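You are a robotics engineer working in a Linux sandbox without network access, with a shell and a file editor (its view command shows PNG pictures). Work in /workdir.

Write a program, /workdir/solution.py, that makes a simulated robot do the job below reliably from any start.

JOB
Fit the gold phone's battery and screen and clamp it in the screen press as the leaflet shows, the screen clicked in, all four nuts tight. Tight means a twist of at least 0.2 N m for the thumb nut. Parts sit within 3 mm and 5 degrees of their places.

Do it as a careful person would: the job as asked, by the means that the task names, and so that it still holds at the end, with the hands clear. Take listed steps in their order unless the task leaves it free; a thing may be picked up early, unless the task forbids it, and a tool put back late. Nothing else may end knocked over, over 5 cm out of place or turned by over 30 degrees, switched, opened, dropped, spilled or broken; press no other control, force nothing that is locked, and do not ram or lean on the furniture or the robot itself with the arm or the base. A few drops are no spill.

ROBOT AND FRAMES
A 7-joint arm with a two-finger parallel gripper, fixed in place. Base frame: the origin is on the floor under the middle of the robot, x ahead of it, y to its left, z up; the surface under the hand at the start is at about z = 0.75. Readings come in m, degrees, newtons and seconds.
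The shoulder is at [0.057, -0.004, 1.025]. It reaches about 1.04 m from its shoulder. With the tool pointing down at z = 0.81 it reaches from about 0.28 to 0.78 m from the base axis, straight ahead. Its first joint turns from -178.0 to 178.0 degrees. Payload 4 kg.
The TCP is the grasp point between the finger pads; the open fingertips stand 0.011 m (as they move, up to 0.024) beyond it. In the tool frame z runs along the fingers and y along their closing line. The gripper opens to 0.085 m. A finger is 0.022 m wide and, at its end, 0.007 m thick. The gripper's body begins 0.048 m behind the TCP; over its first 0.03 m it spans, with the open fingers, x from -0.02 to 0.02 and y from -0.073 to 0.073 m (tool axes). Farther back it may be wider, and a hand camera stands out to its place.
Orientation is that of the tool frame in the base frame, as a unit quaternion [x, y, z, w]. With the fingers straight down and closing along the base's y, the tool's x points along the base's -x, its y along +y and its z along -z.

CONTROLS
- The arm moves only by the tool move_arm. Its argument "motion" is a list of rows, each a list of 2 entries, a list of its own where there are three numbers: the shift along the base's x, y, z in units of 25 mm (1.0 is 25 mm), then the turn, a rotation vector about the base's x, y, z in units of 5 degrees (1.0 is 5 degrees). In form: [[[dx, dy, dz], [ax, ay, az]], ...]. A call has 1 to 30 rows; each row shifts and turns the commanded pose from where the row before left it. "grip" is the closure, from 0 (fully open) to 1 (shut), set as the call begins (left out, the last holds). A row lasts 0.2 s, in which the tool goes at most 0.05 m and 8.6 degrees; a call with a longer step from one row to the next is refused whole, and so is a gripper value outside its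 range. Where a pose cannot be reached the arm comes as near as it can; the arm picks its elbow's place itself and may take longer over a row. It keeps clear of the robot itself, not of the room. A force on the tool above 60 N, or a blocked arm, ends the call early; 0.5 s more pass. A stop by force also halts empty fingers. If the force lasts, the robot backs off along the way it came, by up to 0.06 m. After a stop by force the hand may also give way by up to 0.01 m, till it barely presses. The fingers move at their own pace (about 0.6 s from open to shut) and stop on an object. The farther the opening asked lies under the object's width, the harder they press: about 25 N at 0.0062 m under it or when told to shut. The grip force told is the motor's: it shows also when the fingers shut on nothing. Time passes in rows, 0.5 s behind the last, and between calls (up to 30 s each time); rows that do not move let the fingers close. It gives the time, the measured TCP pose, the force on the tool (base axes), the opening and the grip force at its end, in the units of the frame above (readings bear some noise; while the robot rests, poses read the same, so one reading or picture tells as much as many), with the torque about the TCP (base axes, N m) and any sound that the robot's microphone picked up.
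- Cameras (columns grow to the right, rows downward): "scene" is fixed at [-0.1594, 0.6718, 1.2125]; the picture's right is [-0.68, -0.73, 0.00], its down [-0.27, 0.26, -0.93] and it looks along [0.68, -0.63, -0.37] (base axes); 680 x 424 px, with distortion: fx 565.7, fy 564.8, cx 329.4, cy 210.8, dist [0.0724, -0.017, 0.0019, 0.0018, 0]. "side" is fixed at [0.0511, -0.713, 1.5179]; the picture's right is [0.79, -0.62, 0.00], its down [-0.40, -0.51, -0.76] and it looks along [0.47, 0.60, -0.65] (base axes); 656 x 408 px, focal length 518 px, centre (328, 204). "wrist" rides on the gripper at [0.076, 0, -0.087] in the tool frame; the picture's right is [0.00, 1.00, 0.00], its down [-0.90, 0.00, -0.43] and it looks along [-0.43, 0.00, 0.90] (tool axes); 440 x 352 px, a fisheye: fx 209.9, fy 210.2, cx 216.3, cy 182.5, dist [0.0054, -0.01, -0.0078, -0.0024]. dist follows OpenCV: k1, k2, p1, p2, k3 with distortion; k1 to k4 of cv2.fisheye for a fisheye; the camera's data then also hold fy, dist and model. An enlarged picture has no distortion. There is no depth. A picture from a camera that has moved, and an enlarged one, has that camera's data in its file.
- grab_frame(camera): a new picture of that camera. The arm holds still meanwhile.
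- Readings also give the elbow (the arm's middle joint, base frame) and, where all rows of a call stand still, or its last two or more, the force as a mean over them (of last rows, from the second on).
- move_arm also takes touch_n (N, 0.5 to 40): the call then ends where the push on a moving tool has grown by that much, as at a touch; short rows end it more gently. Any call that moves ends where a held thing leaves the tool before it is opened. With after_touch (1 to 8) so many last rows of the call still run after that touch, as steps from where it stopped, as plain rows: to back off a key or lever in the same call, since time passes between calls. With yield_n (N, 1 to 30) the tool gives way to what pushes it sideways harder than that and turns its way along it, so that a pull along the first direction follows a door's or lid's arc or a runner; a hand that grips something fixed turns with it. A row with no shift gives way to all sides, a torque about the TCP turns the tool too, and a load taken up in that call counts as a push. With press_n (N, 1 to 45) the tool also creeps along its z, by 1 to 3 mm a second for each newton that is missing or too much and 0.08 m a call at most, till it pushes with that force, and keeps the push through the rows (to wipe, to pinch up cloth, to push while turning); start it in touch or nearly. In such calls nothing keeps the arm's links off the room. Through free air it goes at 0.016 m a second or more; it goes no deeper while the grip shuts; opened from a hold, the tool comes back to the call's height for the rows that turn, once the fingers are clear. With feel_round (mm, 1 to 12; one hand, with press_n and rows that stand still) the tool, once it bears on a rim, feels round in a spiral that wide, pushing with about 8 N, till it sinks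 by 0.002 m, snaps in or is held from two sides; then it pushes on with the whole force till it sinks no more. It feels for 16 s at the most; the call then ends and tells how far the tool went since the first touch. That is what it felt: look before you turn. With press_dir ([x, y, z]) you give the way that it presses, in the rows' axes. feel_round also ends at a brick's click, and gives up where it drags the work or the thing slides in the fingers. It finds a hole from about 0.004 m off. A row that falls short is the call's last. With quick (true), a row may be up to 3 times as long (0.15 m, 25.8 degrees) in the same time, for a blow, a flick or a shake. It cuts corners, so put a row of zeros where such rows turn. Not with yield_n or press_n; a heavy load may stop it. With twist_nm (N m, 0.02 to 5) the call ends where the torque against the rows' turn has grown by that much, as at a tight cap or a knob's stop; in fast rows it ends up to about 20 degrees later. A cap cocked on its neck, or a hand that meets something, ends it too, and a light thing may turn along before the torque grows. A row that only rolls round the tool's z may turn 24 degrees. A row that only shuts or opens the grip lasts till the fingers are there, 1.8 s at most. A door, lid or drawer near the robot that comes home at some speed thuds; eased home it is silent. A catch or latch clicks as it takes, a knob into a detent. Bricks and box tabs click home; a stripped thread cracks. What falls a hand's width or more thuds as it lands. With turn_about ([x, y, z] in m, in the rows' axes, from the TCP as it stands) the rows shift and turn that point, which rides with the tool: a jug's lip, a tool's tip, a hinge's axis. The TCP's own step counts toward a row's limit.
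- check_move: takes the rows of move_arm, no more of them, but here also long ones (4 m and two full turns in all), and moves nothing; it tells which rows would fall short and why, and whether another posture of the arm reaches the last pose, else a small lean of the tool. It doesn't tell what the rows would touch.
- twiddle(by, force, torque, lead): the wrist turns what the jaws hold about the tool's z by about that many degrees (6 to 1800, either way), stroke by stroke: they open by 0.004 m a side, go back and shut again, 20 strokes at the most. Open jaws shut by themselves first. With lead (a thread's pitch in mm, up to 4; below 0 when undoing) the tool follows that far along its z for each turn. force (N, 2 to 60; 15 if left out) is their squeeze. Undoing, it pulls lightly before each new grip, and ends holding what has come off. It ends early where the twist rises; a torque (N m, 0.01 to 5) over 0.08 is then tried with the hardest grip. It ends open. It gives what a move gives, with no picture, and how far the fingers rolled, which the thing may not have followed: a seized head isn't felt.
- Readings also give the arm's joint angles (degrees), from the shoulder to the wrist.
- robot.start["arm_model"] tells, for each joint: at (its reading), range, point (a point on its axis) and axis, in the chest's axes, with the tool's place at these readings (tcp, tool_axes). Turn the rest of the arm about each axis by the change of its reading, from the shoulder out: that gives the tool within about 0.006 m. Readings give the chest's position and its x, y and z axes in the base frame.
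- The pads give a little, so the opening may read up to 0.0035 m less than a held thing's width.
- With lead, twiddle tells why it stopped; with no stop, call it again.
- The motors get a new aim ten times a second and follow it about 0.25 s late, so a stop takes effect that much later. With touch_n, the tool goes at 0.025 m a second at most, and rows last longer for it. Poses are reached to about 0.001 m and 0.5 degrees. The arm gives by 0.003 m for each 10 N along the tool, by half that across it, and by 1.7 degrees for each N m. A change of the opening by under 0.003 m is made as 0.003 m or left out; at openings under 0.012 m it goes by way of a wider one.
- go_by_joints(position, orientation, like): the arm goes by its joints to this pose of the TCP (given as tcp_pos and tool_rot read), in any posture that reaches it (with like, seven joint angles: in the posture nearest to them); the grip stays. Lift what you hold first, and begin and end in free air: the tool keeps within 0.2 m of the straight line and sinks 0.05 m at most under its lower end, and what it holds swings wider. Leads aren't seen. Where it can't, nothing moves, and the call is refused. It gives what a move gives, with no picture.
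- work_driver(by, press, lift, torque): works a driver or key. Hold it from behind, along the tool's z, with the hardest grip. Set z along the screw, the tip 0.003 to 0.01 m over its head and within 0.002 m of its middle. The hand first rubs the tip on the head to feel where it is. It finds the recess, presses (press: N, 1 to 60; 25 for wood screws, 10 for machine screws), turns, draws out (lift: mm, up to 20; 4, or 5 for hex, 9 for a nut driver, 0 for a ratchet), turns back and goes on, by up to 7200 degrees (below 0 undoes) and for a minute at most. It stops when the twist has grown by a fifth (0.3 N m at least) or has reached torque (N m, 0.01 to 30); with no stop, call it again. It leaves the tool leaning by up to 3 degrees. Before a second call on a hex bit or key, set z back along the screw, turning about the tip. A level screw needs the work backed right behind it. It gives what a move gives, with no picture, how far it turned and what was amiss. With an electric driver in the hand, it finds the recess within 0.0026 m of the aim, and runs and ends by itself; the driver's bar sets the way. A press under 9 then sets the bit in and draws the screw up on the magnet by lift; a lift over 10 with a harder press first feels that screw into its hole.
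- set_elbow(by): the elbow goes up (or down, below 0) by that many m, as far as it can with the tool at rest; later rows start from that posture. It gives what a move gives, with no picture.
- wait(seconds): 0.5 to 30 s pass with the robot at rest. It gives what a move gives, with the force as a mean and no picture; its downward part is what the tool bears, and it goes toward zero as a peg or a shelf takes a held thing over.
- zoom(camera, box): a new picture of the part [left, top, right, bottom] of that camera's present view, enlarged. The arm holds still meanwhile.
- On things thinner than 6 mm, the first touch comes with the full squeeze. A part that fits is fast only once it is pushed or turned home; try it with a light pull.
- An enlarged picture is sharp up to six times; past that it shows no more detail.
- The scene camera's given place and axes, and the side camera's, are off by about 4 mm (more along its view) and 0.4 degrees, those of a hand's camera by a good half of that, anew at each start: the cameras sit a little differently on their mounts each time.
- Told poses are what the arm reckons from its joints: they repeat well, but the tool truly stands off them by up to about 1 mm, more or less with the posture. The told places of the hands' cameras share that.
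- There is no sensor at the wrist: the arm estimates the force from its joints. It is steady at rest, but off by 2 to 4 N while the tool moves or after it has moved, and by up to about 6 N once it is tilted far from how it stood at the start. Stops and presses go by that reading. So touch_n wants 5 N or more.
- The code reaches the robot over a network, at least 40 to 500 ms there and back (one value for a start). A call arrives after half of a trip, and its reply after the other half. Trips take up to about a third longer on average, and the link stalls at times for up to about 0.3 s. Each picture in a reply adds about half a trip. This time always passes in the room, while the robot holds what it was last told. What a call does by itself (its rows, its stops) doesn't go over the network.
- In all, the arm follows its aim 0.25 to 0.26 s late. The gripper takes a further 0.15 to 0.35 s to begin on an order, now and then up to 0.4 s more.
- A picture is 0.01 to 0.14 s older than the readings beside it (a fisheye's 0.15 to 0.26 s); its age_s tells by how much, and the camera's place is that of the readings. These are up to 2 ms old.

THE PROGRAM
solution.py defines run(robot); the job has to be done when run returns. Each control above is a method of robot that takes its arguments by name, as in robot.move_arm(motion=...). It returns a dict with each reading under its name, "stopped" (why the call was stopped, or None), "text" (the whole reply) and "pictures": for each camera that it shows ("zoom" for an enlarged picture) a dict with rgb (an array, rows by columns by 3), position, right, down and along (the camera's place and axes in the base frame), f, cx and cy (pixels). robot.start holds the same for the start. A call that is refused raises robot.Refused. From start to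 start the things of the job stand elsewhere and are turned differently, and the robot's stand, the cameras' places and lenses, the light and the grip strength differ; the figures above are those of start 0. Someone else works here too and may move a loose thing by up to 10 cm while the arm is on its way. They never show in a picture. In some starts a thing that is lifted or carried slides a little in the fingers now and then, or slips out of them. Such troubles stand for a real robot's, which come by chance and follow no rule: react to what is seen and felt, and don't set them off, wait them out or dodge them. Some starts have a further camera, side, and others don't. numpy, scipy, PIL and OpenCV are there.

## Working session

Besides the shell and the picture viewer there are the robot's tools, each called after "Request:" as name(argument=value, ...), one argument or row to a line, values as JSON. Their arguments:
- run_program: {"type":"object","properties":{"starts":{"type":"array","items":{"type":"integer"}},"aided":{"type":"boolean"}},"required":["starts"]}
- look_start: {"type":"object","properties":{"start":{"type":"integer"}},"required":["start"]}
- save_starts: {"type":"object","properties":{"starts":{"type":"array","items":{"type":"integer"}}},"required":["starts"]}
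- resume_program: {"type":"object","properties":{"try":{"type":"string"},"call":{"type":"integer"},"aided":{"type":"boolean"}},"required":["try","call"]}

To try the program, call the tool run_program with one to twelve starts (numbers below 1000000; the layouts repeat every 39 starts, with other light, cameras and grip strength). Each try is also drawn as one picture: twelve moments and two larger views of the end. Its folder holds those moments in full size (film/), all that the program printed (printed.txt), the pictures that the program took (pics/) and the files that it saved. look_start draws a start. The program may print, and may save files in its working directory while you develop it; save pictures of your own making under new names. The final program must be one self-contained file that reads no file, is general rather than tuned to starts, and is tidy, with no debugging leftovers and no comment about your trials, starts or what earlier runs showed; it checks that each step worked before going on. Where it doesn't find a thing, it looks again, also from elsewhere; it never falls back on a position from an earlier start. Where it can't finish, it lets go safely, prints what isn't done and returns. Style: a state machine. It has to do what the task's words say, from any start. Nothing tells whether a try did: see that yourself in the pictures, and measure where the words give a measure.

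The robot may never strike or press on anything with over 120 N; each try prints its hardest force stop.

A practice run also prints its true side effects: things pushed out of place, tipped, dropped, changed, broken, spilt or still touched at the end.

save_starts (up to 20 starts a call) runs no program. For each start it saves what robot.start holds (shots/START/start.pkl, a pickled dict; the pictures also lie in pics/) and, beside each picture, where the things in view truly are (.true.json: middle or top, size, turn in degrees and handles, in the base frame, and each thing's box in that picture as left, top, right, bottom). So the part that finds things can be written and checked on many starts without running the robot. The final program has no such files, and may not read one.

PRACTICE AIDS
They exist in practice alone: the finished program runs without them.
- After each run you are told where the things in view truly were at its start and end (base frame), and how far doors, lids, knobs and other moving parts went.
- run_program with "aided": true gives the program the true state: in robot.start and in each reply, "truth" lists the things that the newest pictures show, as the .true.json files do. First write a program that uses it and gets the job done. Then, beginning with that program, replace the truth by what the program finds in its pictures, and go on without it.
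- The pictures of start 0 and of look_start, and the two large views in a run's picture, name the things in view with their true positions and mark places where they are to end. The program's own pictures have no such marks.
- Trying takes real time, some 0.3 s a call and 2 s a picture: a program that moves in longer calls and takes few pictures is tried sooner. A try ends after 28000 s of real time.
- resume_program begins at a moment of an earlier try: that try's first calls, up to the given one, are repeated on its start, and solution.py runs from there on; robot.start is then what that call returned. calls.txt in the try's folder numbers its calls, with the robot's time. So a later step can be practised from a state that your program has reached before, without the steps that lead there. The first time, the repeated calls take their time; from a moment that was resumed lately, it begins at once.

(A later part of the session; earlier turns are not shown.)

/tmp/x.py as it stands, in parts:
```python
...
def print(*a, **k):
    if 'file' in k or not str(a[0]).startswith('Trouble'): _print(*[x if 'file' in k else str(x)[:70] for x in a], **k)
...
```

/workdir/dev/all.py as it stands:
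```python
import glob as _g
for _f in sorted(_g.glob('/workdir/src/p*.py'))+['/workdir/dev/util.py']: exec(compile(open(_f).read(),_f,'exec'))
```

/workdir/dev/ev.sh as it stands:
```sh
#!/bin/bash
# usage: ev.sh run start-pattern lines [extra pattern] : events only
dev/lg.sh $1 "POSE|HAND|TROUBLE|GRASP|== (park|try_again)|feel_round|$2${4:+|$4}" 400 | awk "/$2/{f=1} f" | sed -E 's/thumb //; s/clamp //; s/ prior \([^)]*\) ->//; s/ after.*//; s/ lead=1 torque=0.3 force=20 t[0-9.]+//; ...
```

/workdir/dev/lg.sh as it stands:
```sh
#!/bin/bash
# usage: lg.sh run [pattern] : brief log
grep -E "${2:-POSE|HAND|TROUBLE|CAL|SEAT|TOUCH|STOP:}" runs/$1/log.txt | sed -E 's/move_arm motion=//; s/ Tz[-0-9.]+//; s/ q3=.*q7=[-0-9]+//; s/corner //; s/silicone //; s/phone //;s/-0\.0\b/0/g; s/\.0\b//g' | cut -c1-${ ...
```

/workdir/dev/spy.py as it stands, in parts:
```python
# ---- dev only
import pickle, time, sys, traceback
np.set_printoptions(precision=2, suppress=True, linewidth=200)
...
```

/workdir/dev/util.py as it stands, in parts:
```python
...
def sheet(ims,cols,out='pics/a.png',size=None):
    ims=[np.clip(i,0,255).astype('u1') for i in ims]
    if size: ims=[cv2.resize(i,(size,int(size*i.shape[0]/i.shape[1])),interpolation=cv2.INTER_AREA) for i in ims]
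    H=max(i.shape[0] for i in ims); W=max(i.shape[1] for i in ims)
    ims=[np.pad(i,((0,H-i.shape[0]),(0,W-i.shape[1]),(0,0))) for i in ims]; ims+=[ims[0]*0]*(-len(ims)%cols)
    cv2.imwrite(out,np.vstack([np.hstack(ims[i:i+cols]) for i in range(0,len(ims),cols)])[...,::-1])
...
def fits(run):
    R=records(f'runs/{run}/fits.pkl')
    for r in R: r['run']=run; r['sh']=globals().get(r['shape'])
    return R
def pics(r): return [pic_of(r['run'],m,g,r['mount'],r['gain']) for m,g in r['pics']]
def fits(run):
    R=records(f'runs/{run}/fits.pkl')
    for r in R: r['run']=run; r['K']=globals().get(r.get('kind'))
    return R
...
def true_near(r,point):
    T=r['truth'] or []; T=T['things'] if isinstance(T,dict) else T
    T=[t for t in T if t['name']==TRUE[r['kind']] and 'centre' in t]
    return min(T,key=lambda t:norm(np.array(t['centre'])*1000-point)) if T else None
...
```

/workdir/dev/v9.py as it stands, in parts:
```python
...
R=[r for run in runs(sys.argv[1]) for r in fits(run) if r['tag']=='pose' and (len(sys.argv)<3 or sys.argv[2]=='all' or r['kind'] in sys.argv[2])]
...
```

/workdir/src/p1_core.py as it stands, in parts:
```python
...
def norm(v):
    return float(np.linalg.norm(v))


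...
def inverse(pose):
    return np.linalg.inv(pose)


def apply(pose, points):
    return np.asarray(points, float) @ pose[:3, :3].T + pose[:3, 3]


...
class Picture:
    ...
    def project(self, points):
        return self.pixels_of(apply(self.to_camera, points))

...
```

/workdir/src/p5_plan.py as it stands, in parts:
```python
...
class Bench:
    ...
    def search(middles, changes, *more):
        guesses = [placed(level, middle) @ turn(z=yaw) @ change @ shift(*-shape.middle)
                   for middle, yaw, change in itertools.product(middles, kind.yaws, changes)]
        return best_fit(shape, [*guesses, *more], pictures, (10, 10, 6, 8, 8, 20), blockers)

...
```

Request:
run_program(
  starts=[7,5,8,9,1,2,3,4,10,11,13,14],
  aided=true,
)

```text
start 7: the program ran to its end; ended at 2649 s after 1147 calls; force stops 0; side effects: none; picture: runs/019_start7/film.png
truly, at the start (base frame, m): corner stop middle [0.678, 0.19, 0.763], turned 78.0 degrees; corner stop middle [0.623, 0.167, 0.765], turned -8.0 degrees; corner stop middle [0.556, -0.168, 0.762], turned 60.0 degrees; corner stop middle [0.5, -0.127, 0.762], turned 121.0 degrees; silicone pad middle [0.606, 0.035, 0.763], turned -90.0 degrees; phone body middle [0.694, 0.035, 0.765], turned -90.0 degrees; slim battery middle [0.776, 0.035, 0.763], turned -90.0 degrees; rubber cushion middle [0.612, -0.362, 0.764], turned -92.0 degrees; pressure plate middle [0.7, -0.366, 0.765], turned -92.0 degrees; clamp bar middle [0.523, -0.493, 0.759], turned -176.0 degrees; clamp bar middle [0.757, -0.53, 0.758], turned 12.0 degrees; phone screen middle [0.526, -0.359, 0.762], turned -92.0 degrees; thumb nut middle [0.476, 0.138, 0.758], turned 43.0 degrees; thumb nut middle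 [0.701, -0.06, 0.758], turned 64.0 degrees; thumb nut middle [0.535, 0.205, 0.758], turned 77.0 degrees; thumb nut middle [0.777, -0.115, 0.758], turned 91.0 degrees
truly, at the end (base frame, m): corner stop middle [0.656, -0.235, 0.776], turned 0.0 degrees; corner stop middle [0.655, -0.115, 0.776], turned -90.0 degrees; corner stop middle [0.71, -0.115, 0.776], turned 179.0 degrees; corner stop middle [0.711, -0.235, 0.776], turned 90.0 degrees; silicone pad middle [0.683, -0.175, 0.765], turned -90.0 degrees; phone body middle [0.683, -0.174, 0.772], turned -90.0 degrees; slim battery middle [0.676, -0.182, 0.771], turned -90.0 degrees; rubber cushion middle [0.683, -0.175, 0.779], turned -90.0 degrees; pressure plate middle [0.683, -0.175, 0.787], turned -90.0 degrees; clamp bar middle [0.683, -0.147, 0.797], turned -90.0 degrees; clamp bar middle [0.684, -0.203, 0.797], turned -90.0 degrees; phone screen middle [0.683, -0.174, 0.775], turned -90.0 degrees; thumb nut middle [0.635, -0.147, 0.811], turned 93.0 degrees; thumb nut middle [0.731, -0.203, 0.811], turned 15.0 degrees; thumb nut middle [0.635, -0.203, 0.811], turned 37.0 degrees; thumb nut middle [0.731, -0.147, 0.811], turned 44.0 degrees
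The phone is assembled and clamped, and all four nuts are tight.

start 5: the program ran to its end; ended at 2517 s after 1076 calls; force stops 0; side effects: none; picture: runs/019_start5/film.png
truly, at the start (base frame, m): corner stop middle [0.425, 0.013, 0.762], turned -141.0 degrees; corner stop middle [0.502, -0.072, 0.762], turned 130.0 degrees; corner stop middle [0.724, 0.075, 0.762], turned 111.0 degrees; corner stop middle [0.445, -0.059, 0.762], turned 70.0 degrees; silicone pad middle [0.556, 0.185, 0.763], turned -90.0 degrees; phone body middle [0.644, 0.185, 0.765], turned -90.0 degrees; slim battery middle [0.726, 0.185, 0.763], turned -90.0 degrees; rubber cushion middle [0.572, -0.23, 0.764], turned -90.0 degrees; pressure plate middle [0.66, -0.23, 0.765], turned -90.0 degrees; clamp bar middle [0.468, -0.387, 0.758], turned 143.0 degrees; clamp bar middle [0.74, -0.405, 0.756], turned 117.0 degrees; phone screen middle [0.486, -0.23, 0.762], turned -90.0 degrees; thumb nut middle [0.523, 0.033, 0.758], turned -147.0 degrees; thumb nut middle [0.444, 0.356, 0.758], turned -168.0 degrees; thumb nut middle [0.643, 0.338, 0.758], turned 52.0 degrees; thumb nut middle [0.822, 0.32, 0.758], turned 0.0 degrees
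truly, at the end (base frame, m): corner stop middle [0.605, 0.035, 0.776], turned -89.0 degrees; corner stop middle [0.606, -0.085, 0.776], turned -2.0 degrees; corner stop middle [0.661, 0.035, 0.776], turned 180.0 degrees; corner stop middle [0.661, -0.085, 0.776], turned 90.0 degrees; silicone pad middle [0.633, -0.025, 0.766], turned -90.0 degrees; phone body middle [0.633, -0.026, 0.772], turned -90.0 degrees; slim battery middle [0.626, -0.034, 0.772], turned -90.0 degrees; rubber cushion middle [0.633, -0.025, 0.779], turned -90.0 degrees; pressure plate middle [0.633, -0.025, 0.787], turned -90.0 degrees; clamp bar middle [0.633, -0.053, 0.797], turned -90.0 degrees; clamp bar middle [0.633, 0.004, 0.797], turned -90.0 degrees; phone screen middle [0.633, -0.026, 0.775], turned -90.0 degrees; thumb nut middle [0.681, 0.003, 0.811], turned 170.0 degrees; thumb nut middle [0.585, 0.003, 0.811], turned -178.0 degrees; thumb nut middle [0.681, -0.053, 0.811], turned 3.0 degrees; thumb nut middle [0.585, -0.053, 0.811], turned 100.0 degrees
The phone is assembled and clamped, and all four nuts are tight.

start 8: the program ran to its end; ended at 2399 s after 1120 calls; force stops 0; side effects: none; picture: runs/019_start8/film.png
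truly, at the start (base frame, m): corner stop middle [0.617, 0.308, 0.762], turned 55.0 degrees; corner stop middle [0.451, 0.014, 0.762], turned 49.0 degrees; corner stop middle [0.369, 0.103, 0.762], turned 97.0 degrees; corner stop middle [0.436, 0.207, 0.765], turned 58.0 degrees; silicone pad middle [0.506, 0.135, 0.763], turned -90.0 degrees; phone body middle [0.594, 0.135, 0.765], turned -90.0 degrees; slim battery middle [0.676, 0.135, 0.763], turned -90.0 degrees; rubber cushion middle [0.502, -0.265, 0.764], turned -90.0 degrees; pressure plate middle [0.59, -0.265, 0.765], turned -90.0 degrees; clamp bar middle [0.442, -0.418, 0.759], turned 19.0 degrees; clamp bar middle [0.631, -0.421, 0.758], turned -54.0 degrees; phone screen middle [0.416, -0.264, 0.762], turned -90.0 degrees; thumb nut middle [0.391, 0.261, 0.759], turned 61.0 degrees; thumb nut middle [0.387, 0.019, 0.758], turned 119.0 degrees; thumb nut middle [0.554, 0.039, 0.758], turned 112.0 degrees; thumb nut middle [0.708, 0.212, 0.761], turned -174.0 degrees
truly, at the end (base frame, m): corner stop middle [0.556, -0.135, 0.776], turned 0.0 degrees; corner stop middle [0.611, -0.015, 0.776], turned 180.0 degrees; corner stop middle [0.611, -0.134, 0.776], turned 88.0 degrees; corner stop middle [0.555, -0.015, 0.776], turned -90.0 degrees; silicone pad middle [0.583, -0.075, 0.766], turned -90.0 degrees; phone body middle [0.583, -0.075, 0.772], turned -90.0 degrees; slim battery middle [0.575, -0.083, 0.772], turned -90.0 degrees; rubber cushion middle [0.583, -0.075, 0.779], turned -90.0 degrees; pressure plate middle [0.584, -0.075, 0.787], turned -90.0 degrees; clamp bar middle [0.583, -0.103, 0.797], turned 90.0 degrees; clamp bar middle [0.583, -0.047, 0.797], turned 90.0 degrees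; phone screen middle [0.583, -0.075, 0.775], turned -90.0 degrees; thumb nut middle [0.535, -0.103, 0.811], turned 128.0 degrees; thumb nut middle [0.631, -0.103, 0.811], turned 78.0 degrees; thumb nut middle [0.631, -0.047, 0.811], turned -1.0 degrees; thumb nut middle [0.535, -0.047, 0.811], turned 145.0 degrees
The phone is assembled and clamped, and all four nuts are tight.

start 9: the program ran to its end; ended at 3007 s after 1261 calls; force stops 0; side effects: none; picture: runs/019_start9/film.png
truly, at the start (base frame, m): corner stop middle [0.477, 0.055, 0.765], turned 22.0 degrees; corner stop middle [0.514, -0.055, 0.762], turned 57.0 degrees; corner stop middle [0.522, -0.166, 0.762], turned -16.0 degrees; corner stop middle [0.454, -0.095, 0.762], turned 130.0 degrees; silicone pad middle [0.556, 0.135, 0.763], turned -90.0 degrees; phone body middle [0.644, 0.135, 0.765], turned -90.0 degrees; slim battery middle [0.726, 0.135, 0.763], turned -90.0 degrees; rubber cushion middle [0.572, -0.28, 0.764], turned -90.0 degrees; pressure plate middle [0.66, -0.28, 0.765], turned -90.0 degrees; clamp bar middle [0.464, -0.415, 0.759], turned -87.0 degrees; clamp bar middle [0.739, -0.376, 0.759], turned 161.0 degrees; phone screen middle [0.486, -0.28, 0.762], turned -90.0 degrees; thumb nut middle [0.735, -0.094, 0.758], turned -105.0 degrees; thumb nut middle [0.649, 0.263, 0.761], turned 178.0 degrees; thumb nut middle [0.797, 0.173, 0.758], turned 14.0 degrees; thumb nut middle [0.449, 0.174, 0.761], turned -19.0 degrees
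truly, at the end (base frame, m): corner stop middle [0.605, -0.015, 0.776], turned -90.0 degrees; corner stop middle [0.661, -0.015, 0.776], turned -180.0 degrees; corner stop middle [0.661, -0.134, 0.776], turned 88.0 degrees; corner stop middle [0.605, -0.134, 0.776], turned 0.0 degrees; silicone pad middle [0.633, -0.075, 0.766], turned -90.0 degrees; phone body middle [0.632, -0.075, 0.772], turned -90.0 degrees; slim battery middle [0.626, -0.083, 0.772], turned -90.0 degrees; rubber cushion middle [0.633, -0.075, 0.779], turned -90.0 degrees; pressure plate middle [0.633, -0.075, 0.787], turned -90.0 degrees; clamp bar middle [0.633, -0.104, 0.797], turned -90.0 degrees; clamp bar middle [0.633, -0.047, 0.797], turned 90.0 degrees; phone screen middle [0.632, -0.075, 0.775], turned -90.0 degrees; thumb nut middle [0.681, -0.047, 0.811], turned -153.0 degrees; thumb nut middle [0.585, -0.103, 0.811], turned 112.0 degrees; thumb nut middle [0.681, -0.103, 0.811], turned 7.0 degrees; thumb nut middle [0.585, -0.047, 0.811], turned -91.0 degrees
The phone is assembled and clamped, and all four nuts are tight.

start 1: the program ran to its end; ended at 1950 s after 1012 calls; force stops 0; side effects: none; picture: runs/019_start1/film.png
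truly, at the start (base frame, m): corner stop middle [0.49, 0.227, 0.765], turned 0.0 degrees; corner stop middle [0.444, 0.02, 0.762], turned -25.0 degrees; corner stop middle [0.621, -0.055, 0.762], turned 43.0 degrees; corner stop middle [0.344, 0.092, 0.765], turned -101.0 degrees; silicone pad middle [0.456, 0.135, 0.763], turned -90.0 degrees; phone body middle [0.544, 0.135, 0.765], turned -90.0 degrees; slim battery middle [0.626, 0.135, 0.763], turned -90.0 degrees; rubber cushion middle [0.472, -0.28, 0.764], turned -90.0 degrees; pressure plate middle [0.56, -0.28, 0.765], turned -90.0 degrees; clamp bar middle [0.408, -0.078, 0.756], turned 161.0 degrees; clamp bar middle [0.623, -0.401, 0.759], turned -111.0 degrees; phone screen middle [0.386, -0.28, 0.762], turned -90.0 degrees; thumb nut middle [0.575, 0.237, 0.761], turned 114.0 degrees; thumb nut middle [0.347, 0.022, 0.758], turned 164.0 degrees; thumb nut middle [0.615, 0.018, 0.758], turned -150.0 degrees; thumb nut middle [0.539, 0.039, 0.758], turned -171.0 degrees
truly, at the end (base frame, m): corner stop middle [0.506, -0.016, 0.776], turned -90.0 degrees; corner stop middle [0.561, -0.016, 0.776], turned -179.0 degrees; corner stop middle [0.506, -0.135, 0.776], turned 0.0 degrees; corner stop middle [0.561, -0.134, 0.776], turned 89.0 degrees; silicone pad middle [0.533, -0.075, 0.766], turned -90.0 degrees; phone body middle [0.533, -0.075, 0.773], turned -90.0 degrees; slim battery middle [0.45, -0.009, 0.752], turned -83.0 degrees; rubber cushion middle [0.472, -0.28, 0.764], turned -90.0 degrees; pressure plate middle [0.56, -0.28, 0.765], turned -90.0 degrees; clamp bar middle [0.408, -0.078, 0.756], turned 162.0 degrees; clamp bar middle [0.623, -0.401, 0.759], turned -111.0 degrees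; phone screen middle [0.386, -0.28, 0.762], turned -90.0 degrees; thumb nut middle [0.575, 0.237, 0.761], turned 114.0 degrees; thumb nut middle [0.347, 0.022, 0.758], turned 164.0 degrees; thumb nut middle [0.615, 0.018, 0.758], turned -150.0 degrees; thumb nut middle [0.539, 0.039, 0.758], turned -171.0 degrees
solution.py:1472: UserWarning: Gimbal lock detected. Setting third angle to zero since it is not possible to uniquely determine all angles.
  fit, expected = find_pose(self.bench, thing, pictures), thing.middle
Not done: fit battery, fit screen, click in screen, fit cushion, fit p

start 2: the program ran to its end; ended at 3038 s after 1876 calls; force stops 0; side effects: none; picture: runs/019_start2/film.png
truly, at the start (base frame, m): corner stop middle [0.467, -0.119, 0.762], turned 97.0 degrees; corner stop middle [0.548, -0.096, 0.762], turned 33.0 degrees; corner stop middle [0.433, 0.116, 0.762], turned -1.0 degrees; corner stop middle [0.5, -0.247, 0.762], turned -114.0 degrees; silicone pad middle [0.556, 0.035, 0.763], turned -90.0 degrees; phone body middle [0.644, 0.035, 0.765], turned -90.0 degrees; slim battery middle [0.726, 0.035, 0.763], turned -90.0 degrees; rubber cushion middle [0.556, -0.371, 0.764], turned -87.0 degrees; pressure plate middle [0.644, -0.366, 0.765], turned -87.0 degrees; clamp bar middle [0.702, -0.501, 0.759], turned -49.0 degrees; clamp bar middle [0.708, -0.338, 0.759], turned 12.0 degrees; phone screen middle [0.47, -0.375, 0.762], turned -87.0 degrees; thumb nut middle [0.421, 0.04, 0.758], turned 151.0 degrees; thumb nut middle [0.428, 0.171, 0.758], turned -39.0 degrees; thumb nut middle [0.8, 0.111, 0.758], turned -74.0 degrees; thumb nut middle [0.554, 0.182, 0.76], turned 118.0 degrees
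truly, at the end (base frame, m): corner stop middle [0.605, -0.235, 0.776], turned 0.0 degrees; corner stop middle [0.661, -0.115, 0.776], turned -180.0 degrees; corner stop middle [0.605, -0.116, 0.776], turned -91.0 degrees; corner stop middle [0.661, -0.234, 0.776], turned 90.0 degrees; silicone pad middle [0.632, -0.175, 0.766], turned -90.0 degrees; phone body middle [0.633, -0.175, 0.773], turned -90.0 degrees; slim battery middle [0.626, -0.183, 0.772], turned -90.0 degrees; rubber cushion middle [0.632, -0.175, 0.78], turned -90.0 degrees; pressure plate middle [0.634, -0.175, 0.788], turned -90.0 degrees; clamp bar middle [0.634, -0.147, 0.798], turned -90.0 degrees; clamp bar middle [0.634, -0.203, 0.798], turned 90.0 degrees; phone screen middle [0.633, -0.175, 0.776], turned -91.0 degrees; thumb nut middle [0.681, -0.147, 0.817], turned 93.0 degrees; thumb nut middle [0.428, 0.171, 0.758], turned -39.0 degrees; thumb nut middle [0.521, -0.135, 0.758], turned 54.0 degrees; thumb nut middle [0.681, -0.203, 0.817], turned -59.0 degrees
solution.py:1472: UserWarning: Gimbal lock detected. Setting third angle to zero since it is not possible to uniquely determine all angles.
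  fit, expected = find_pose(self.bench, thing, pictures), thing.middle

start 3: the program ran to its end; ended at 3164 s after 1775 calls; force stops 0; side effects: none; picture: runs/019_start3/film.png
truly, at the start (base frame, m): corner stop middle [0.437, -0.146, 0.762], turned -137.0 degrees; corner stop middle [0.393, -0.024, 0.765], turned 11.0 degrees; corner stop middle [0.477, -0.21, 0.762], turned -59.0 degrees; corner stop middle [0.401, -0.236, 0.762], turned -89.0 degrees; silicone pad middle [0.495, 0.039, 0.763], turned -89.0 degrees; phone body middle [0.583, 0.04, 0.765], turned -89.0 degrees; slim battery middle [0.665, 0.041, 0.763], turned -89.0 degrees; rubber cushion middle [0.522, -0.38, 0.764], turned -90.0 degrees; pressure plate middle [0.61, -0.38, 0.765], turned -90.0 degrees; clamp bar middle [0.489, -0.538, 0.758], turned 165.0 degrees; clamp bar middle [0.685, -0.526, 0.759], turned -142.0 degrees; phone screen middle [0.436, -0.38, 0.762], turned -90.0 degrees; thumb nut middle [0.688, -0.106, 0.758], turned -4.0 degrees; thumb nut middle [0.415, -0.073, 0.758], turned 74.0 degrees; thumb nut middle [0.682, 0.175, 0.761], turned -72.0 degrees; thumb nut middle [0.578, -0.062, 0.758], turned 0.0 degrees
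truly, at the end (base frame, m): corner stop middle [0.555, -0.115, 0.776], turned -90.0 degrees; corner stop middle [0.556, -0.235, 0.776], turned -2.0 degrees; corner stop middle [0.611, -0.115, 0.777], turned -180.0 degrees; corner stop middle [0.611, -0.235, 0.778], turned 90.0 degrees; silicone pad middle [0.583, -0.175, 0.766], turned -90.0 degrees; phone body middle [0.583, -0.175, 0.773], turned -90.0 degrees; slim battery middle [0.576, -0.183, 0.773], turned -90.0 degrees; rubber cushion middle [0.584, -0.175, 0.781], turned -90.0 degrees; pressure plate middle [0.585, -0.176, 0.788], turned -90.0 degrees; clamp bar middle [0.583, -0.147, 0.801], turned 89.0 degrees; clamp bar middle [0.463, -0.189, 0.759], turned 91.0 degrees; phone screen middle [0.583, -0.175, 0.776], turned -90.0 degrees; thumb nut middle [0.688, -0.106, 0.758], turned -4.0 degrees; thumb nut middle [0.415, -0.073, 0.758], turned 75.0 degrees; thumb nut middle [0.682, 0.175, 0.761], turned -72.0 degrees; thumb nut middle [0.578, -0.062, 0.758], turned 0.0 degrees

start 4: the program ran to its end; ended at 2174 s after 1183 calls; force stops 0; side effects: none; picture: runs/019_start4/film.png
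truly, at the start (base frame, m): corner stop middle [0.372, 0.265, 0.762], turned -76.0 degrees; corner stop middle [0.392, 0.015, 0.762], turned -10.0 degrees; corner stop middle [0.461, -0.147, 0.762], turned 122.0 degrees; corner stop middle [0.398, -0.125, 0.762], turned 152.0 degrees; silicone pad middle [0.506, 0.135, 0.763], turned -90.0 degrees; phone body middle [0.594, 0.135, 0.765], turned -90.0 degrees; slim battery middle [0.676, 0.135, 0.763], turned -90.0 degrees; rubber cushion middle [0.519, -0.285, 0.764], turned -91.0 degrees; pressure plate middle [0.607, -0.286, 0.765], turned -91.0 degrees; clamp bar middle [0.502, -0.42, 0.759], turned 27.0 degrees; clamp bar middle [0.678, -0.448, 0.758], turned 152.0 degrees; phone screen middle [0.433, -0.283, 0.762], turned -91.0 degrees; thumb nut middle [0.384, 0.168, 0.758], turned -59.0 degrees; thumb nut middle [0.437, -0.049, 0.758], turned 78.0 degrees; thumb nut middle [0.464, 0.272, 0.761], turned 74.0 degrees; thumb nut middle [0.708, 0.211, 0.761], turned -36.0 degrees
truly, at the end (base frame, m): corner stop middle [0.556, -0.015, 0.776], turned -90.0 degrees; corner stop middle [0.556, -0.134, 0.776], turned 0.0 degrees; corner stop middle [0.611, -0.015, 0.776], turned -180.0 degrees; corner stop middle [0.611, -0.134, 0.776], turned 90.0 degrees; silicone pad middle [0.583, -0.075, 0.766], turned -90.0 degrees; phone body middle [0.587, 0.012, 0.785], turned -90.0 degrees; slim battery middle [0.676, 0.135, 0.763], turned -90.0 degrees; rubber cushion middle [0.519, -0.285, 0.764], turned -91.0 degrees; pressure plate middle [0.607, -0.286, 0.765], turned -91.0 degrees; clamp bar middle [0.502, -0.42, 0.759], turned 27.0 degrees; clamp bar middle [0.678, -0.448, 0.758], turned 152.0 degrees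; phone screen middle [0.433, -0.283, 0.762], turned -91.0 degrees; thumb nut middle [0.384, 0.168, 0.758], turned -59.0 degrees; thumb nut middle [0.437, -0.049, 0.758], turned 78.0 degrees; thumb nut middle [0.464, 0.272, 0.761], turned 74.0 degrees; thumb nut middle [0.708, 0.211, 0.761], turned -36.0 degrees
Not done: fit phone body, fit battery, fit screen, click in screen, fi

start 10: the program ran to its end; ended at 1696 s after 1100 calls; force stops 0; side effects: none; picture: runs/019_start10/film.png
truly, at the start (base frame, m): corner stop middle [0.459, -0.132, 0.762], turned 47.0 degrees; corner stop middle [0.653, -0.096, 0.765], turned -1.0 degrees; corner stop middle [0.773, 0.04, 0.762], turned -32.0 degrees; corner stop middle [0.382, 0.102, 0.764], turned 59.0 degrees; silicone pad middle [0.506, -0.015, 0.763], turned -90.0 degrees; phone body middle [0.594, -0.015, 0.765], turned -90.0 degrees; slim battery middle [0.676, -0.015, 0.763], turned -90.0 degrees; rubber cushion middle [0.504, -0.439, 0.764], turned -90.0 degrees; pressure plate middle [0.592, -0.439, 0.765], turned -90.0 degrees; clamp bar middle [0.664, -0.447, 0.759], turned 168.0 degrees; clamp bar middle [0.647, -0.582, 0.759], turned 101.0 degrees; phone screen middle [0.418, -0.439, 0.762], turned -90.0 degrees; thumb nut middle [0.423, -0.202, 0.758], turned -5.0 degrees; thumb nut middle [0.408, -0.001, 0.761], turned 4.0 degrees; thumb nut middle [0.699, 0.058, 0.761], turned 83.0 degrees; thumb nut middle [0.665, 0.135, 0.761], turned -69.0 degrees
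truly, at the end (base frame, m): corner stop middle [0.611, -0.165, 0.776], turned -179.0 degrees; corner stop middle [0.611, -0.284, 0.776], turned 90.0 degrees; corner stop middle [0.556, -0.284, 0.776], turned 0.0 degrees; corner stop middle [0.556, -0.166, 0.776], turned -90.0 degrees; silicone pad middle [0.583, -0.225, 0.766], turned -90.0 degrees; phone body middle [0.583, -0.225, 0.773], turned -90.0 degrees; slim battery middle [0.672, -0.015, 0.763], turned -88.0 degrees; rubber cushion middle [0.504, -0.439, 0.764], turned -90.0 degrees; pressure plate middle [0.592, -0.439, 0.765], turned -90.0 degrees; clamp bar middle [0.664, -0.447, 0.759], turned 168.0 degrees; clamp bar middle [0.647, -0.582, 0.759], turned 101.0 degrees; phone screen middle [0.418, -0.439, 0.762], turned -90.0 degrees; thumb nut middle [0.423, -0.202, 0.758], turned -5.0 degrees; thumb nut middle [0.408, -0.001, 0.761], turned 4.0 degrees; thumb nut middle [0.699, 0.058, 0.761], turned 83.0 degrees; thumb nut middle [0.665, 0.135, 0.761], turned -69.0 degrees
solution.py:1472: UserWarning: Gimbal lock detected. Setting third angle to zero since it is not possible to uniquely determine all angles.
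  fit, expected = find_pose(self.bench, thing, pictures), thing.middle
Not done: fit battery, fit screen, click in screen, fit cushion, fit p

start 11: the program ran to its end; ended at 2301 s after 1242 calls; force stops 0; side effects: none; picture: runs/019_start11/film.png
truly, at the start (base frame, m): corner stop middle [0.265, 0.362, 0.765], turned -92.0 degrees; corner stop middle [0.585, 0.339, 0.762], turned -128.0 degrees; corner stop middle [0.508, 0.158, 0.762], turned 90.0 degrees; corner stop middle [0.67, 0.295, 0.762], turned 9.0 degrees; silicone pad middle [0.39, 0.313, 0.763], turned -46.0 degrees; phone body middle [0.453, 0.374, 0.765], turned -46.0 degrees; slim battery middle [0.512, 0.431, 0.763], turned -46.0 degrees; rubber cushion middle [0.709, 0.03, 0.764], turned -45.0 degrees; pressure plate middle [0.771, 0.092, 0.765], turned -45.0 degrees; clamp bar middle [0.784, -0.136, 0.758], turned -25.0 degrees; clamp bar middle [0.914, 0.11, 0.759], turned -59.0 degrees; phone screen middle [0.648, -0.031, 0.762], turned -45.0 degrees; thumb nut middle [0.389, 0.207, 0.761], turned 152.0 degrees; thumb nut middle [0.328, 0.297, 0.761], turned -41.0 degrees; thumb nut middle [0.356, 0.468, 0.761], turned -75.0 degrees; thumb nut middle [0.521, 0.534, 0.758], turned 85.0 degrees
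truly, at the end (base frame, m): corner stop middle [0.545, 0.24, 0.776], turned -45.0 degrees; corner stop middle [0.584, 0.279, 0.776], turned -135.0 degrees; corner stop middle [0.63, 0.156, 0.776], turned 45.0 degrees; corner stop middle [0.668, 0.195, 0.776], turned 133.0 degrees; silicone pad middle [0.607, 0.218, 0.766], turned -45.0 degrees; phone body middle [0.558, 0.268, 0.792], turned -45.0 degrees; slim battery middle [0.512, 0.431, 0.763], turned -46.0 degrees; rubber cushion middle [0.709, 0.03, 0.764], turned -45.0 degrees; pressure plate middle [0.771, 0.092, 0.765], turned -45.0 degrees; clamp bar middle [0.784, -0.136, 0.758], turned -25.0 degrees; clamp bar middle [0.914, 0.11, 0.759], turned -59.0 degrees; phone screen middle [0.648, -0.031, 0.762], turned -45.0 degrees; thumb nut middle [0.389, 0.207, 0.761], turned 152.0 degrees; thumb nut middle [0.328, 0.297, 0.761], turned -41.0 degrees; thumb nut middle [0.356, 0.468, 0.761], turned -75.0 degrees; thumb nut middle [0.521, 0.534, 0.758], turned 85.0 degrees
solution.py:1472: UserWarning: Gimbal lock detected. Setting third angle to zero since it is not possible to uniquely determine all angles.
  fit, expected = find_pose(self.bench, thing, pictures), thing.middle
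Not done: fit phone body, fit battery, fit screen, click in screen, fi

start 13: the program ran to its end; ended at 2048 s after 1307 calls; force stops 0; side effects: none; picture: runs/019_start13/film.png
truly, at the start (base frame, m): corner stop middle [0.48, 0.166, 0.765], turned 8.0 degrees; corner stop middle [0.428, 0.302, 0.763], turned 36.0 degrees; corner stop middle [0.494, -0.016, 0.762], turned 162.0 degrees; corner stop middle [0.728, -0.002, 0.762], turned -168.0 degrees; silicone pad middle [0.556, 0.185, 0.763], turned -90.0 degrees; phone body middle [0.644, 0.185, 0.765], turned -90.0 degrees; slim battery middle [0.726, 0.185, 0.763], turned -90.0 degrees; rubber cushion middle [0.554, -0.22, 0.764], turned -90.0 degrees; pressure plate middle [0.642, -0.221, 0.765], turned -90.0 degrees; clamp bar middle [0.629, -0.384, 0.758], turned -142.0 degrees; clamp bar middle [0.756, -0.336, 0.759], turned -56.0 degrees; phone screen middle [0.468, -0.219, 0.762], turned -90.0 degrees; thumb nut middle [0.536, 0.341, 0.758], turned 126.0 degrees; thumb nut middle [0.862, 0.247, 0.758], turned 79.0 degrees; thumb nut middle [0.644, 0.094, 0.758], turned -6.0 degrees; thumb nut middle [0.752, 0.288, 0.761], turned -121.0 degrees
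truly, at the end (base frame, m): corner stop middle [0.606, 0.034, 0.776], turned -90.0 degrees; corner stop middle [0.605, -0.085, 0.776], turned 0.0 degrees; corner stop middle [0.661, -0.085, 0.776], turned 90.0 degrees; corner stop middle [0.661, 0.034, 0.776], turned -179.0 degrees; silicone pad middle [0.633, -0.025, 0.766], turned -90.0 degrees; phone body middle [0.633, -0.025, 0.773], turned -90.0 degrees; slim battery middle [0.626, -0.033, 0.773], turned -90.0 degrees; rubber cushion middle [0.554, -0.22, 0.764], turned -90.0 degrees; pressure plate middle [0.642, -0.221, 0.765], turned -90.0 degrees; clamp bar middle [0.629, -0.384, 0.758], turned -142.0 degrees; clamp bar middle [0.756, -0.336, 0.759], turned -56.0 degrees; phone screen middle [0.468, -0.219, 0.762], turned -90.0 degrees; thumb nut middle [0.536, 0.341, 0.758], turned 126.0 degrees; thumb nut middle [0.862, 0.247, 0.758], turned 79.0 degrees; thumb nut middle [0.644, 0.094, 0.758], turned -6.0 degrees; thumb nut middle [0.752, 0.288, 0.761], turned -121.0 degrees
solution.py:1604: UserWarning: Gimbal lock detected. Setting third angle to zero since it is not possible to uniquely determine all angles.
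  self.grasp = plan_grasp(self.bench, thing, thing.pose, self.target, wrist_roll(self.arm.aim), self.tried)
solution.py:1472: UserWarning: Gimbal lock detected. Setting third angle to zero since it is not possible to uniquely determine all angles.
  fit, expected = find_pose(self.bench, thing, pictures), thing.middle
Not done: fit screen, click in screen, fit cushion, fit pressure plate

start 14: the program ran to its end; ended at 1944 s after 1091 calls; force stops 0; side effects: none; picture: runs/019_start14/film.png
truly, at the start (base frame, m): corner stop middle [0.666, 0.131, 0.765], turned 74.0 degrees; corner stop middle [0.676, -0.054, 0.764], turned -43.0 degrees; corner stop middle [0.498, -0.154, 0.762], turned -86.0 degrees; corner stop middle [0.424, -0.105, 0.762], turned 154.0 degrees; silicone pad middle [0.506, 0.035, 0.763], turned -90.0 degrees; phone body middle [0.594, 0.035, 0.765], turned -90.0 degrees; slim battery middle [0.676, 0.035, 0.763], turned -90.0 degrees; rubber cushion middle [0.522, -0.38, 0.764], turned -90.0 degrees; pressure plate middle [0.61, -0.38, 0.765], turned -90.0 degrees; clamp bar middle [0.422, -0.221, 0.756], turned -141.0 degrees; clamp bar middle [0.516, -0.554, 0.756], turned -74.0 degrees; phone screen middle [0.436, -0.38, 0.762], turned -90.0 degrees; thumb nut middle [0.46, 0.18, 0.76], turned 1.0 degrees; thumb nut middle [0.411, 0.206, 0.758], turned -79.0 degrees; thumb nut middle [0.574, 0.192, 0.758], turned -95.0 degrees; thumb nut middle [0.386, 0.159, 0.758], turned 99.0 degrees
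truly, at the end (base frame, m): corner stop middle [0.556, -0.235, 0.776], turned -1.0 degrees; corner stop middle [0.611, -0.115, 0.776], turned 180.0 degrees; corner stop middle [0.611, -0.235, 0.776], turned 90.0 degrees; corner stop middle [0.556, -0.115, 0.776], turned -88.0 degrees; silicone pad middle [0.584, -0.175, 0.766], turned -90.0 degrees; phone body middle [0.583, -0.174, 0.773], turned -90.0 degrees; slim battery middle [0.576, -0.182, 0.772], turned -90.0 degrees; rubber cushion middle [0.583, -0.176, 0.78], turned -90.0 degrees; pressure plate middle [0.584, -0.174, 0.788], turned -90.0 degrees; clamp bar middle [0.584, -0.148, 0.798], turned -90.0 degrees; clamp bar middle [0.584, -0.203, 0.798], turned -90.0 degrees; phone screen middle [0.583, -0.174, 0.776], turned -89.0 degrees; thumb nut middle [0.631, -0.203, 0.814], turned -92.0 degrees; thumb nut middle [0.535, -0.203, 0.814], turned 161.0 degrees; thumb nut middle [0.631, -0.147, 0.814], turned 111.0 degrees; thumb nut middle [0.535, -0.147, 0.814], turned -15.0 degrees
The phone is assembled and clamped, and all four nuts are tight.
```

```bash
cd /workdir && cp -r src src_old4 && sed -i 's/^import pickle, time, sys, traceback/import pickle, time, sys, traceback, warnings; warnings.filterwarnings("ignore", "Gimbal")/' dev/spy.py && cat > dev/sm.py <<'E'
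# per-step summary: letters = states (p pick, k park, u push, a try_again, S survey, ! trouble)
import sys,re,glob
L={'pick':'p','park':'k','push':'u','try_again':'a','survey':'S','click_in':'C','take_off':'T','give_up':'X','release':'r','tighten':'t','run_down':'d'}
for f in sorted(glob.glob(f'runs/{sys.argv[1]}/log.txt'),key=lambda f:int(re.search(r'start(\d+)',f)[1])):
    out='';cur=None
    for l in open(f):
        m=re.match(r'== (\w+) .*\[(\d+)\]',l)
        if m:
            if m[2]!=cur: cur=m[2]; out+=f' {cur}:'
            out+=L.get(m[1],'')
        elif 'TROUBLE' in l: out+='D' if 'synthetic' in l else 'L' if 'left the tool' in l else '!'
        elif 'Traceback' in l: out+=' CRASH'
    print(re.search(r'start(\d+)',f)[1].ljust(3),re.sub(r' \d+:(S?pr|d|C|t)(?= |$)','',out))
E
python dev/sm.py '019*'; grep -h TROUBLE runs/019_start{5,7,8,9,14}/log.txt | sort | uniq -c | cut -c1-130
```

```text
1    0:SpD!Spkpr 1:pkpD!Spr 2:pkpkpD!Spkpr 3:pkpkpDpr 4:pD!Spr 5:pD!Spr 6:pkpDu!Sp!p!!S!S!S!S!S!S!X
2    0:SpDpkpkpr 1:pDpkpkpkpr 2:pD!SpL 3:pkpLpkpD!Spkpkpr 4:pD!SpkpLpr 5:pD!Spr 6:pD!Spr 7:pD!Spr 9:pDp!kpr 10:pD!Spr 11:pD!Spkpr 12:pD!Spr 13:pkpD!Spr 15:pD!Spkpr 17:pkpkpD!S
3    0:SpDpkpkpr 1:pD!Spr 2:pDpkpkpr 3:pD!Spr 4:pDp!kpr 5:pD!S!S!Spr 6:pkpDp!uu!Spr 7:pD!S!Spr 9:pD!Spr 10:pD!Spr 11:pkpD!Spaaa!kpaar 12:pkpLpD!Sp!pkpkL!S
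4    0:SpDpr 1:pDpkpr 2:pD!Spr 3:pkpkpD!Spkuupkpr 4:pD!Spr 5:pD!S!S!S!S!S!S!S!S!S!S!S!S!S!X
5    1:!Spr 11:pkpr 19:pkpr
7    12:pkpr 13:pkpr 16:dTL 15:
8    4:paar 10:prp! 19:pkpr
9    10:prp! 11:pkpr 14:dTL 13: 15:pkpr 16:dT! 15:kL 18:dTL 17:pLpL
10   0:SpD!Spr 1:pkpkpkpDpkpkuupr 2:pkpD!Spr 3:pkpDupkpkpr 4:pD!Sp!pr 5:pD!Spr 6:pLpDp!p!uuup!p!X
11   0:SpDpkpkpr 1:pLpkpDpr 2:pD!Spr 3:pkpkpDpkpkpr 4:pDpa!kpkpr 5:pD!S!S!S!S!S!S!S!S!S!S!S!S!S!X
13   0:SpkpD!Spkpkpr 1:pDpkpr 2:pDpr 3:pD!Spkpkpkpr 4:pD!Spar 5:pD!Spr 6:pD!Spr 7:pkpkpkpkupkpkpkpkupkpkpkpkuX
14   0:Supr 1:pkpr 4:up!kpr 5:par 6:upr 7:upr 9:upr 10:upr 11:upr 13:upr 14:dT 13:kpr
      1 !! TROUBLE in carry the silicone pad sits badly in the fingers
      1 !! TROUBLE in insert a move was stopped in row 3: the held thing left the tool
      1 !! TROUBLE in inspect the corner stop is not seen where it was expected
      1 !! TROUBLE in park a move was stopped in row 4: the held thing left the tool
      1 !! TROUBLE in pick a move was stopped in row 4: the held thing left the tool
      2 !! TROUBLE in pick the pressure plate is not in the fingers
      1 !! TROUBLE in take_off a move was stopped in row 25: the held thing left the tool
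      1 !! TROUBLE in take_off a move was stopped in row 6: the arm was blocked
      2 !! TROUBLE in take_off a move was stopped in row 6: the held thing left the tool
```

```bash
cd /workdir && cat > dev/cut.sh <<'E'
#!/bin/bash
# usage: cut.sh run pattern lines [nth] : raw log after the nth match, compact
awk -v n=${4:-1} "/$2/{c++} c>=n" runs/$1/log.txt | grep -v -E ' (wait|zoom|grab_frame) ' | head -$3 | sed -E 's/move_arm motion=//; s/ Tz[-0-9.]+//; s/ q3=.*q7=[-0-9]+//; s/ t[0-9.]+ \(/ (/; s/corner |silicone |phone |thumb |clamp |pressure //; s/-0\.0\b/0/g; s/\.0\b//g; s/, /,/g; s/stopped in row//; s/ after #.*//' | cut -c1-${W:-140}
E
chmod +x dev/cut.sh; dev/cut.sh 019_start7 '== run_down' 22 2; echo; for s in 5 7 8 9 14; do echo -n "$s: "; awk '/== run_down/{f=1} f&&/touch_n=6/{print; f=0}' runs/019_start$s/log.txt | sed -E 's/.*\(\S+ \S+ ([0-9.]+)\|.*g([0-9.]+)\/.*/\1(\2)/' | tr '\n' ' '; echo; done
```

```text
== run_down run down nut [16]
#741 1 grip=0.55 (-26.9 -50.3 108.7|-0.1 -0.1 128.1) F[0.1,1.4,-2.5] g38/0  
#742 26 (-29.1 -48 109|0 0.3 -36.5) F[-0.3,2.8,-0.8] g38/0.2  
#743 3 (-28.3 -48.2 91.9|0.2 0.3 -36.6) F[-0.3,1.7,-2.2] g38/0  
#746 4 (-28 -47.4 92.3|-0.1 -0.2 -36.6) F[-0.7,1.5,-0.2] g38/0.1  
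#748 4 (-27.9 -48.3 91.8|-0.1 -0.2 -36.6) F[0.3,1.6,0.6] g38/0  
#751 5 touch_n=8 (-28.1 -48.4 73.5|-0.1 -0.2 -36.6) F[-0.3,1.2,2.1] g38/0.2  
#752 twiddle by=1800 lead=1 torque=0.3 force=20 (-28.1 -47.6 71.6|-0.6 -0.1 92.6) F[-0.2,2.1,-0.9] g38.9/0.1  ['fingers rolled: 950','stroke
#753 3 (-28.5 -47.1 93.6|-0.6 -0.1 92.6) F[-0.8,1.8,-2] g38.9/0  
#754 1 grip=0.84 (-28.4 -47.2 93.5|-0.6 -0.1 92.8) F[-0.8,1.9,-1.9] g14.1/0.1  
#755 14 touch_n=6 (-28 -47.4 82.9|-0.6 -0.2 92.8) F[0.2,0.1,1.3] g13.7/0.1 STOP: 12: TOUCH 
#756 4 (-27.9 -47.7 117.4|-0.6 -0.1 92.6) F[0.7,0,-0.5] g14.1/0.1  
== take_off run down nut [16]
#757 1 grip=0.55 (-28.2 -47.6 117.3|-0.6 -0.1 92.6) F[0.7,-0.5,-0.5] g38/0  
#758 30 (-28.5 -47.5 108.5|0 -0.3 -37.1) F[-0.6,1.7,0.7] g38/0.1  
#759 3 (-28.2 -48.2 91.2|0 -0.3 -37.1) F[-1.4,-1.5,0.2] g38/0.1  
#762 5 touch_n=8 (-28.3 -48.2 73.4|0.1 -0.2 -36.6) F[-1.2,1.1,0.1] g38/0  
#763 twiddle by=-1800 lead=-1 torque=0.3 force=20 (-27.7 -47.5 76.1|0.4 0 53.2) F[-1.6,0.7,-1.6] g38.9/0  ['fingers rolled: -810','strokes: 
#764 1 grip=1 (-27.7 -47.5 76.1|0.4 0 53.2) F[-1.8,0.8,-1.7] g24.8/31.7  
#765 6 (-27.9 -47.7 116.8|0.3 0.1 53.2) F[1,0.1,0.1] g0/25.9 STOP: 6: the held thing left the tool 
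!! TROUBLE in take_off a move was  6: the held thing left the tool
== recover fit nut [15]

5: 82.3(13.6) 82.5(13.9) 82.2(13.6) 82.6(13.9) 
7: 82.6(14.1) 82.9(13.7) 81.8(14.1) 82.6(14.1) 82.6(14.1) 
8: 82.5(13.9) 82.7(13.9) 82.4(13.9) 82.5(13.9) 
9: 83.0(13.7) 82.7(14.1) 82.9(13.7) 82.4(14.1) 83.0(13.7) 81.9(14.1) 82.7(14.4) 
14: 17.2(24.7) 82.7(14.4) 82.7(13.9) 82.7(13.9) 82.6(13.7) 
```

```bash
cd /workdir && dev/ev.sh 019_start8 'POSE pad' 12;  dev/ev.sh 019_start8 'POSE pressure' 8; dev/ev.sh 019_start9 'POSE pressure' 8
```

```text
  POSE pad (209.7 77.7 -2.6|0.3 -0.1 0) 0.84 1.00
  GRASP (0 0 20.6|0 0 0) w58/72 c17 F
  HAND pad (0 0 0|0 0 0)
== try_again fit pad [4]
  HAND pad (0 0 0|0 0 0)
== try_again fit pad [4]
  HAND pad (0 0 0|0 0 0)
  POSE pad (0.6 0.3 -0.5|-2.9 -0.1 -0.1) 0.89 0.79
  POSE body (210.2 -10 -2.6|0.5 0.1 0.1) 0.90 1.00
  GRASP (0 0 20.9|0 0 0) w58/72 c13 F
  HAND body (-0.1 0 0|0 0 0)
  POSE body (0.3 -0.1 4.8|0 0.5 0.4) 0.80 0.89
  POSE pressure plate (-190.4 -7.6 -3.2|-3.5 0 -0.5) 0.89 1.00
  GRASP (0 0 20.9|0 0 0) w58/72 c12 F
  HAND pressure plate (-0.9 0 0|0 0 0)
  POSE pressure plate (0.5 -0.5 22.4|-10.1 -0.3 0.1) 0.73 1.00
  GRASP (0 0 22.6|0 0 180) w58/72 c20 F
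!! TROUBLE in pick the pressure plate is not in the fingers
  POSE pressure plate (0.6 -1.7 19.6|-0.2 -0.4 0.3) 0.75 1.00
  POSE bar (-345.6 -49.4 -11|2.5 -2 -54.1) 0.94 1.00
  POSE pressure plate (-205.1 -26.9 -3.1|-1.1 0 0) 0.85 1.00
  GRASP (0 0 20.9|0 0 0) w58/72 c12 F
  HAND pressure plate (-0.6 0 0|0 0 -0.1)
  POSE pressure plate (0.1 -0.1 23.1|-10.7 -0.5 0.4) 0.76 1.00
  GRASP (0 0 22.3|0 0 180) w58/72 c19 F
!! TROUBLE in pick the pressure plate is not in the fingers
  POSE pressure plate (0.6 -0.9 19.4|-0.5 -0.1 0.1) 0.84 1.00
  POSE bar (-301 -106.3 -10.4|-0.3 -0.1 -19.2) 0.92 1.00
```

```bash
cd /workdir && cat dev/v9.py | head -20; rm -f pics/a.png; python - <<'E'
exec(open('dev/all.py').read())
ims=[]
for s,k in ((1,'BATTERY'),(4,'BODY'),(11,'BODY'),(10,'BATTERY')):
    run=f'019_start{s}'; R=[r for r in fits(run) if r['tag']=='survey']; r=R[-1]; r['kind']=k
    t=None
    for q in fits(run)[::-1]:
        q['kind']=k; t=t or true_near(q,np.zeros(3))
    c=np.array(t['centre'])*1000; print(s,apply(inverse(r['press']),c),t['tilt'],t['yaw'])
    p=min(pics(r),key=lambda p:norm(p.eye-c)); u=p.project(c).astype(int); im=np.pad(p.rgb,((70,70),(70,70),(0,0)))[u[1]:u[1]+140,u[0]:u[0]+140]
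    ims.append(cv2.resize(im,(330,330),interpolation=cv2.INTER_CUBIC))
sheet(ims,4)
E
for s in 1 4 11; do grep -E 'SPOT (battery|phone body)' runs/019_start$s/log.txt | tail -2 | cut -c1-130; done
```

```text
# replay find_pose on recorded pictures; print the wrong ones. v9.py runpattern [kinds] [only: old-bad]
exec(open('dev/all.py').read())
from multiprocessing import Pool
cv2.setNumThreads(1)
def one(i):
    r=R[i]
    b,th=bench_at(r); t0=time.time(); f=find_pose(b,th,pics(r)); d,dt,t=judge(r,f.pose); dp=judge(r,r['prior'])[0]
    ok=f.support>=LIKELY and f.in_view>=.3; good=d<4.5 and dt<(8 if r['kind'] in('NUT','BATTERY') else 5)
    tag='ok' if ok and good else 'absent' if not ok and dp>35 else 'WRONG' if ok else 'MISS'
    return tag,time.time()-t0,f"{r['run'].replace('_start','s')}:{r['n']} {r['kind']} {tag} {f.support:.2f}/{f.in_view:.1f} (was {r['support']:.2f}) d{d:.0f} dt{dt:.0f} prior{dp:.0f} true t{t and t['tilt']} {t and apply(inverse(r['press']),np.array(t['centre'])*1000).round()}"
R=[r for run in runs(sys.argv[1]) for r in fits(run) if r['tag']=='pose' and (len(sys.argv)<3 or sys.argv[2]=='all' or r['kind'] in sys.argv[2])]
if len(sys.argv)>3: R=[r for r in R if r['support']<.7 or judge(r,r['pose'])[0]>4.5 or judge(r,r['pose'])[1]>5]
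with Pool(2) as p: out=p.map(one,range(len(R)),1)
import collections; print(collections.Counter(o[0] for o in out),'mean %.1fs max %.0fs'%(np.mean([o[1] for o in out]),max(o[1] for o in out)))
for o in out:
    if o[0] in('WRONG','MISS'): print(o[2])
1 [ 65.34  83.41 -12.17] 180 -83.0
4 [85.64 -3.94 21.02] 28 -90.0
11 [70.08  0.06 27.52] 0 -45.0
10 [210.06 -89.17  -0.95] 0 -88.0
  SPOT battery 0.37@210,-92 0.06@66,172 0.10@60,-68 0.09@62,-98 0.07@82,216 0.11@104,154
  SPOT battery 0.07@66,-102 0.11@98,-50 0.07@118,204 0.06@70,166 0.08@60,-70 0.08@110,-110
  SPOT phone body 0.11@-394,112 0.10@-376,-32 0.11@84,8 0.08@-420,70 0.07@-414,-130 0.06@-426,24
  SPOT battery 0.79@210,-94 0.04@302,-158 0.05@-2,166 0.06@270,-158 0.05@42,178 0.07@22,112
  SPOT phone body 0.15@-422,106 0.15@66,8 0.14@-428,148 0.10@-424,206 0.08@-410,66 0.09@-382,226
  SPOT battery 0.82@218,-84 0.09@252,-176 0.09@114,176 0.07@318,-178 0.08@114,144 0.08@318,-148
```

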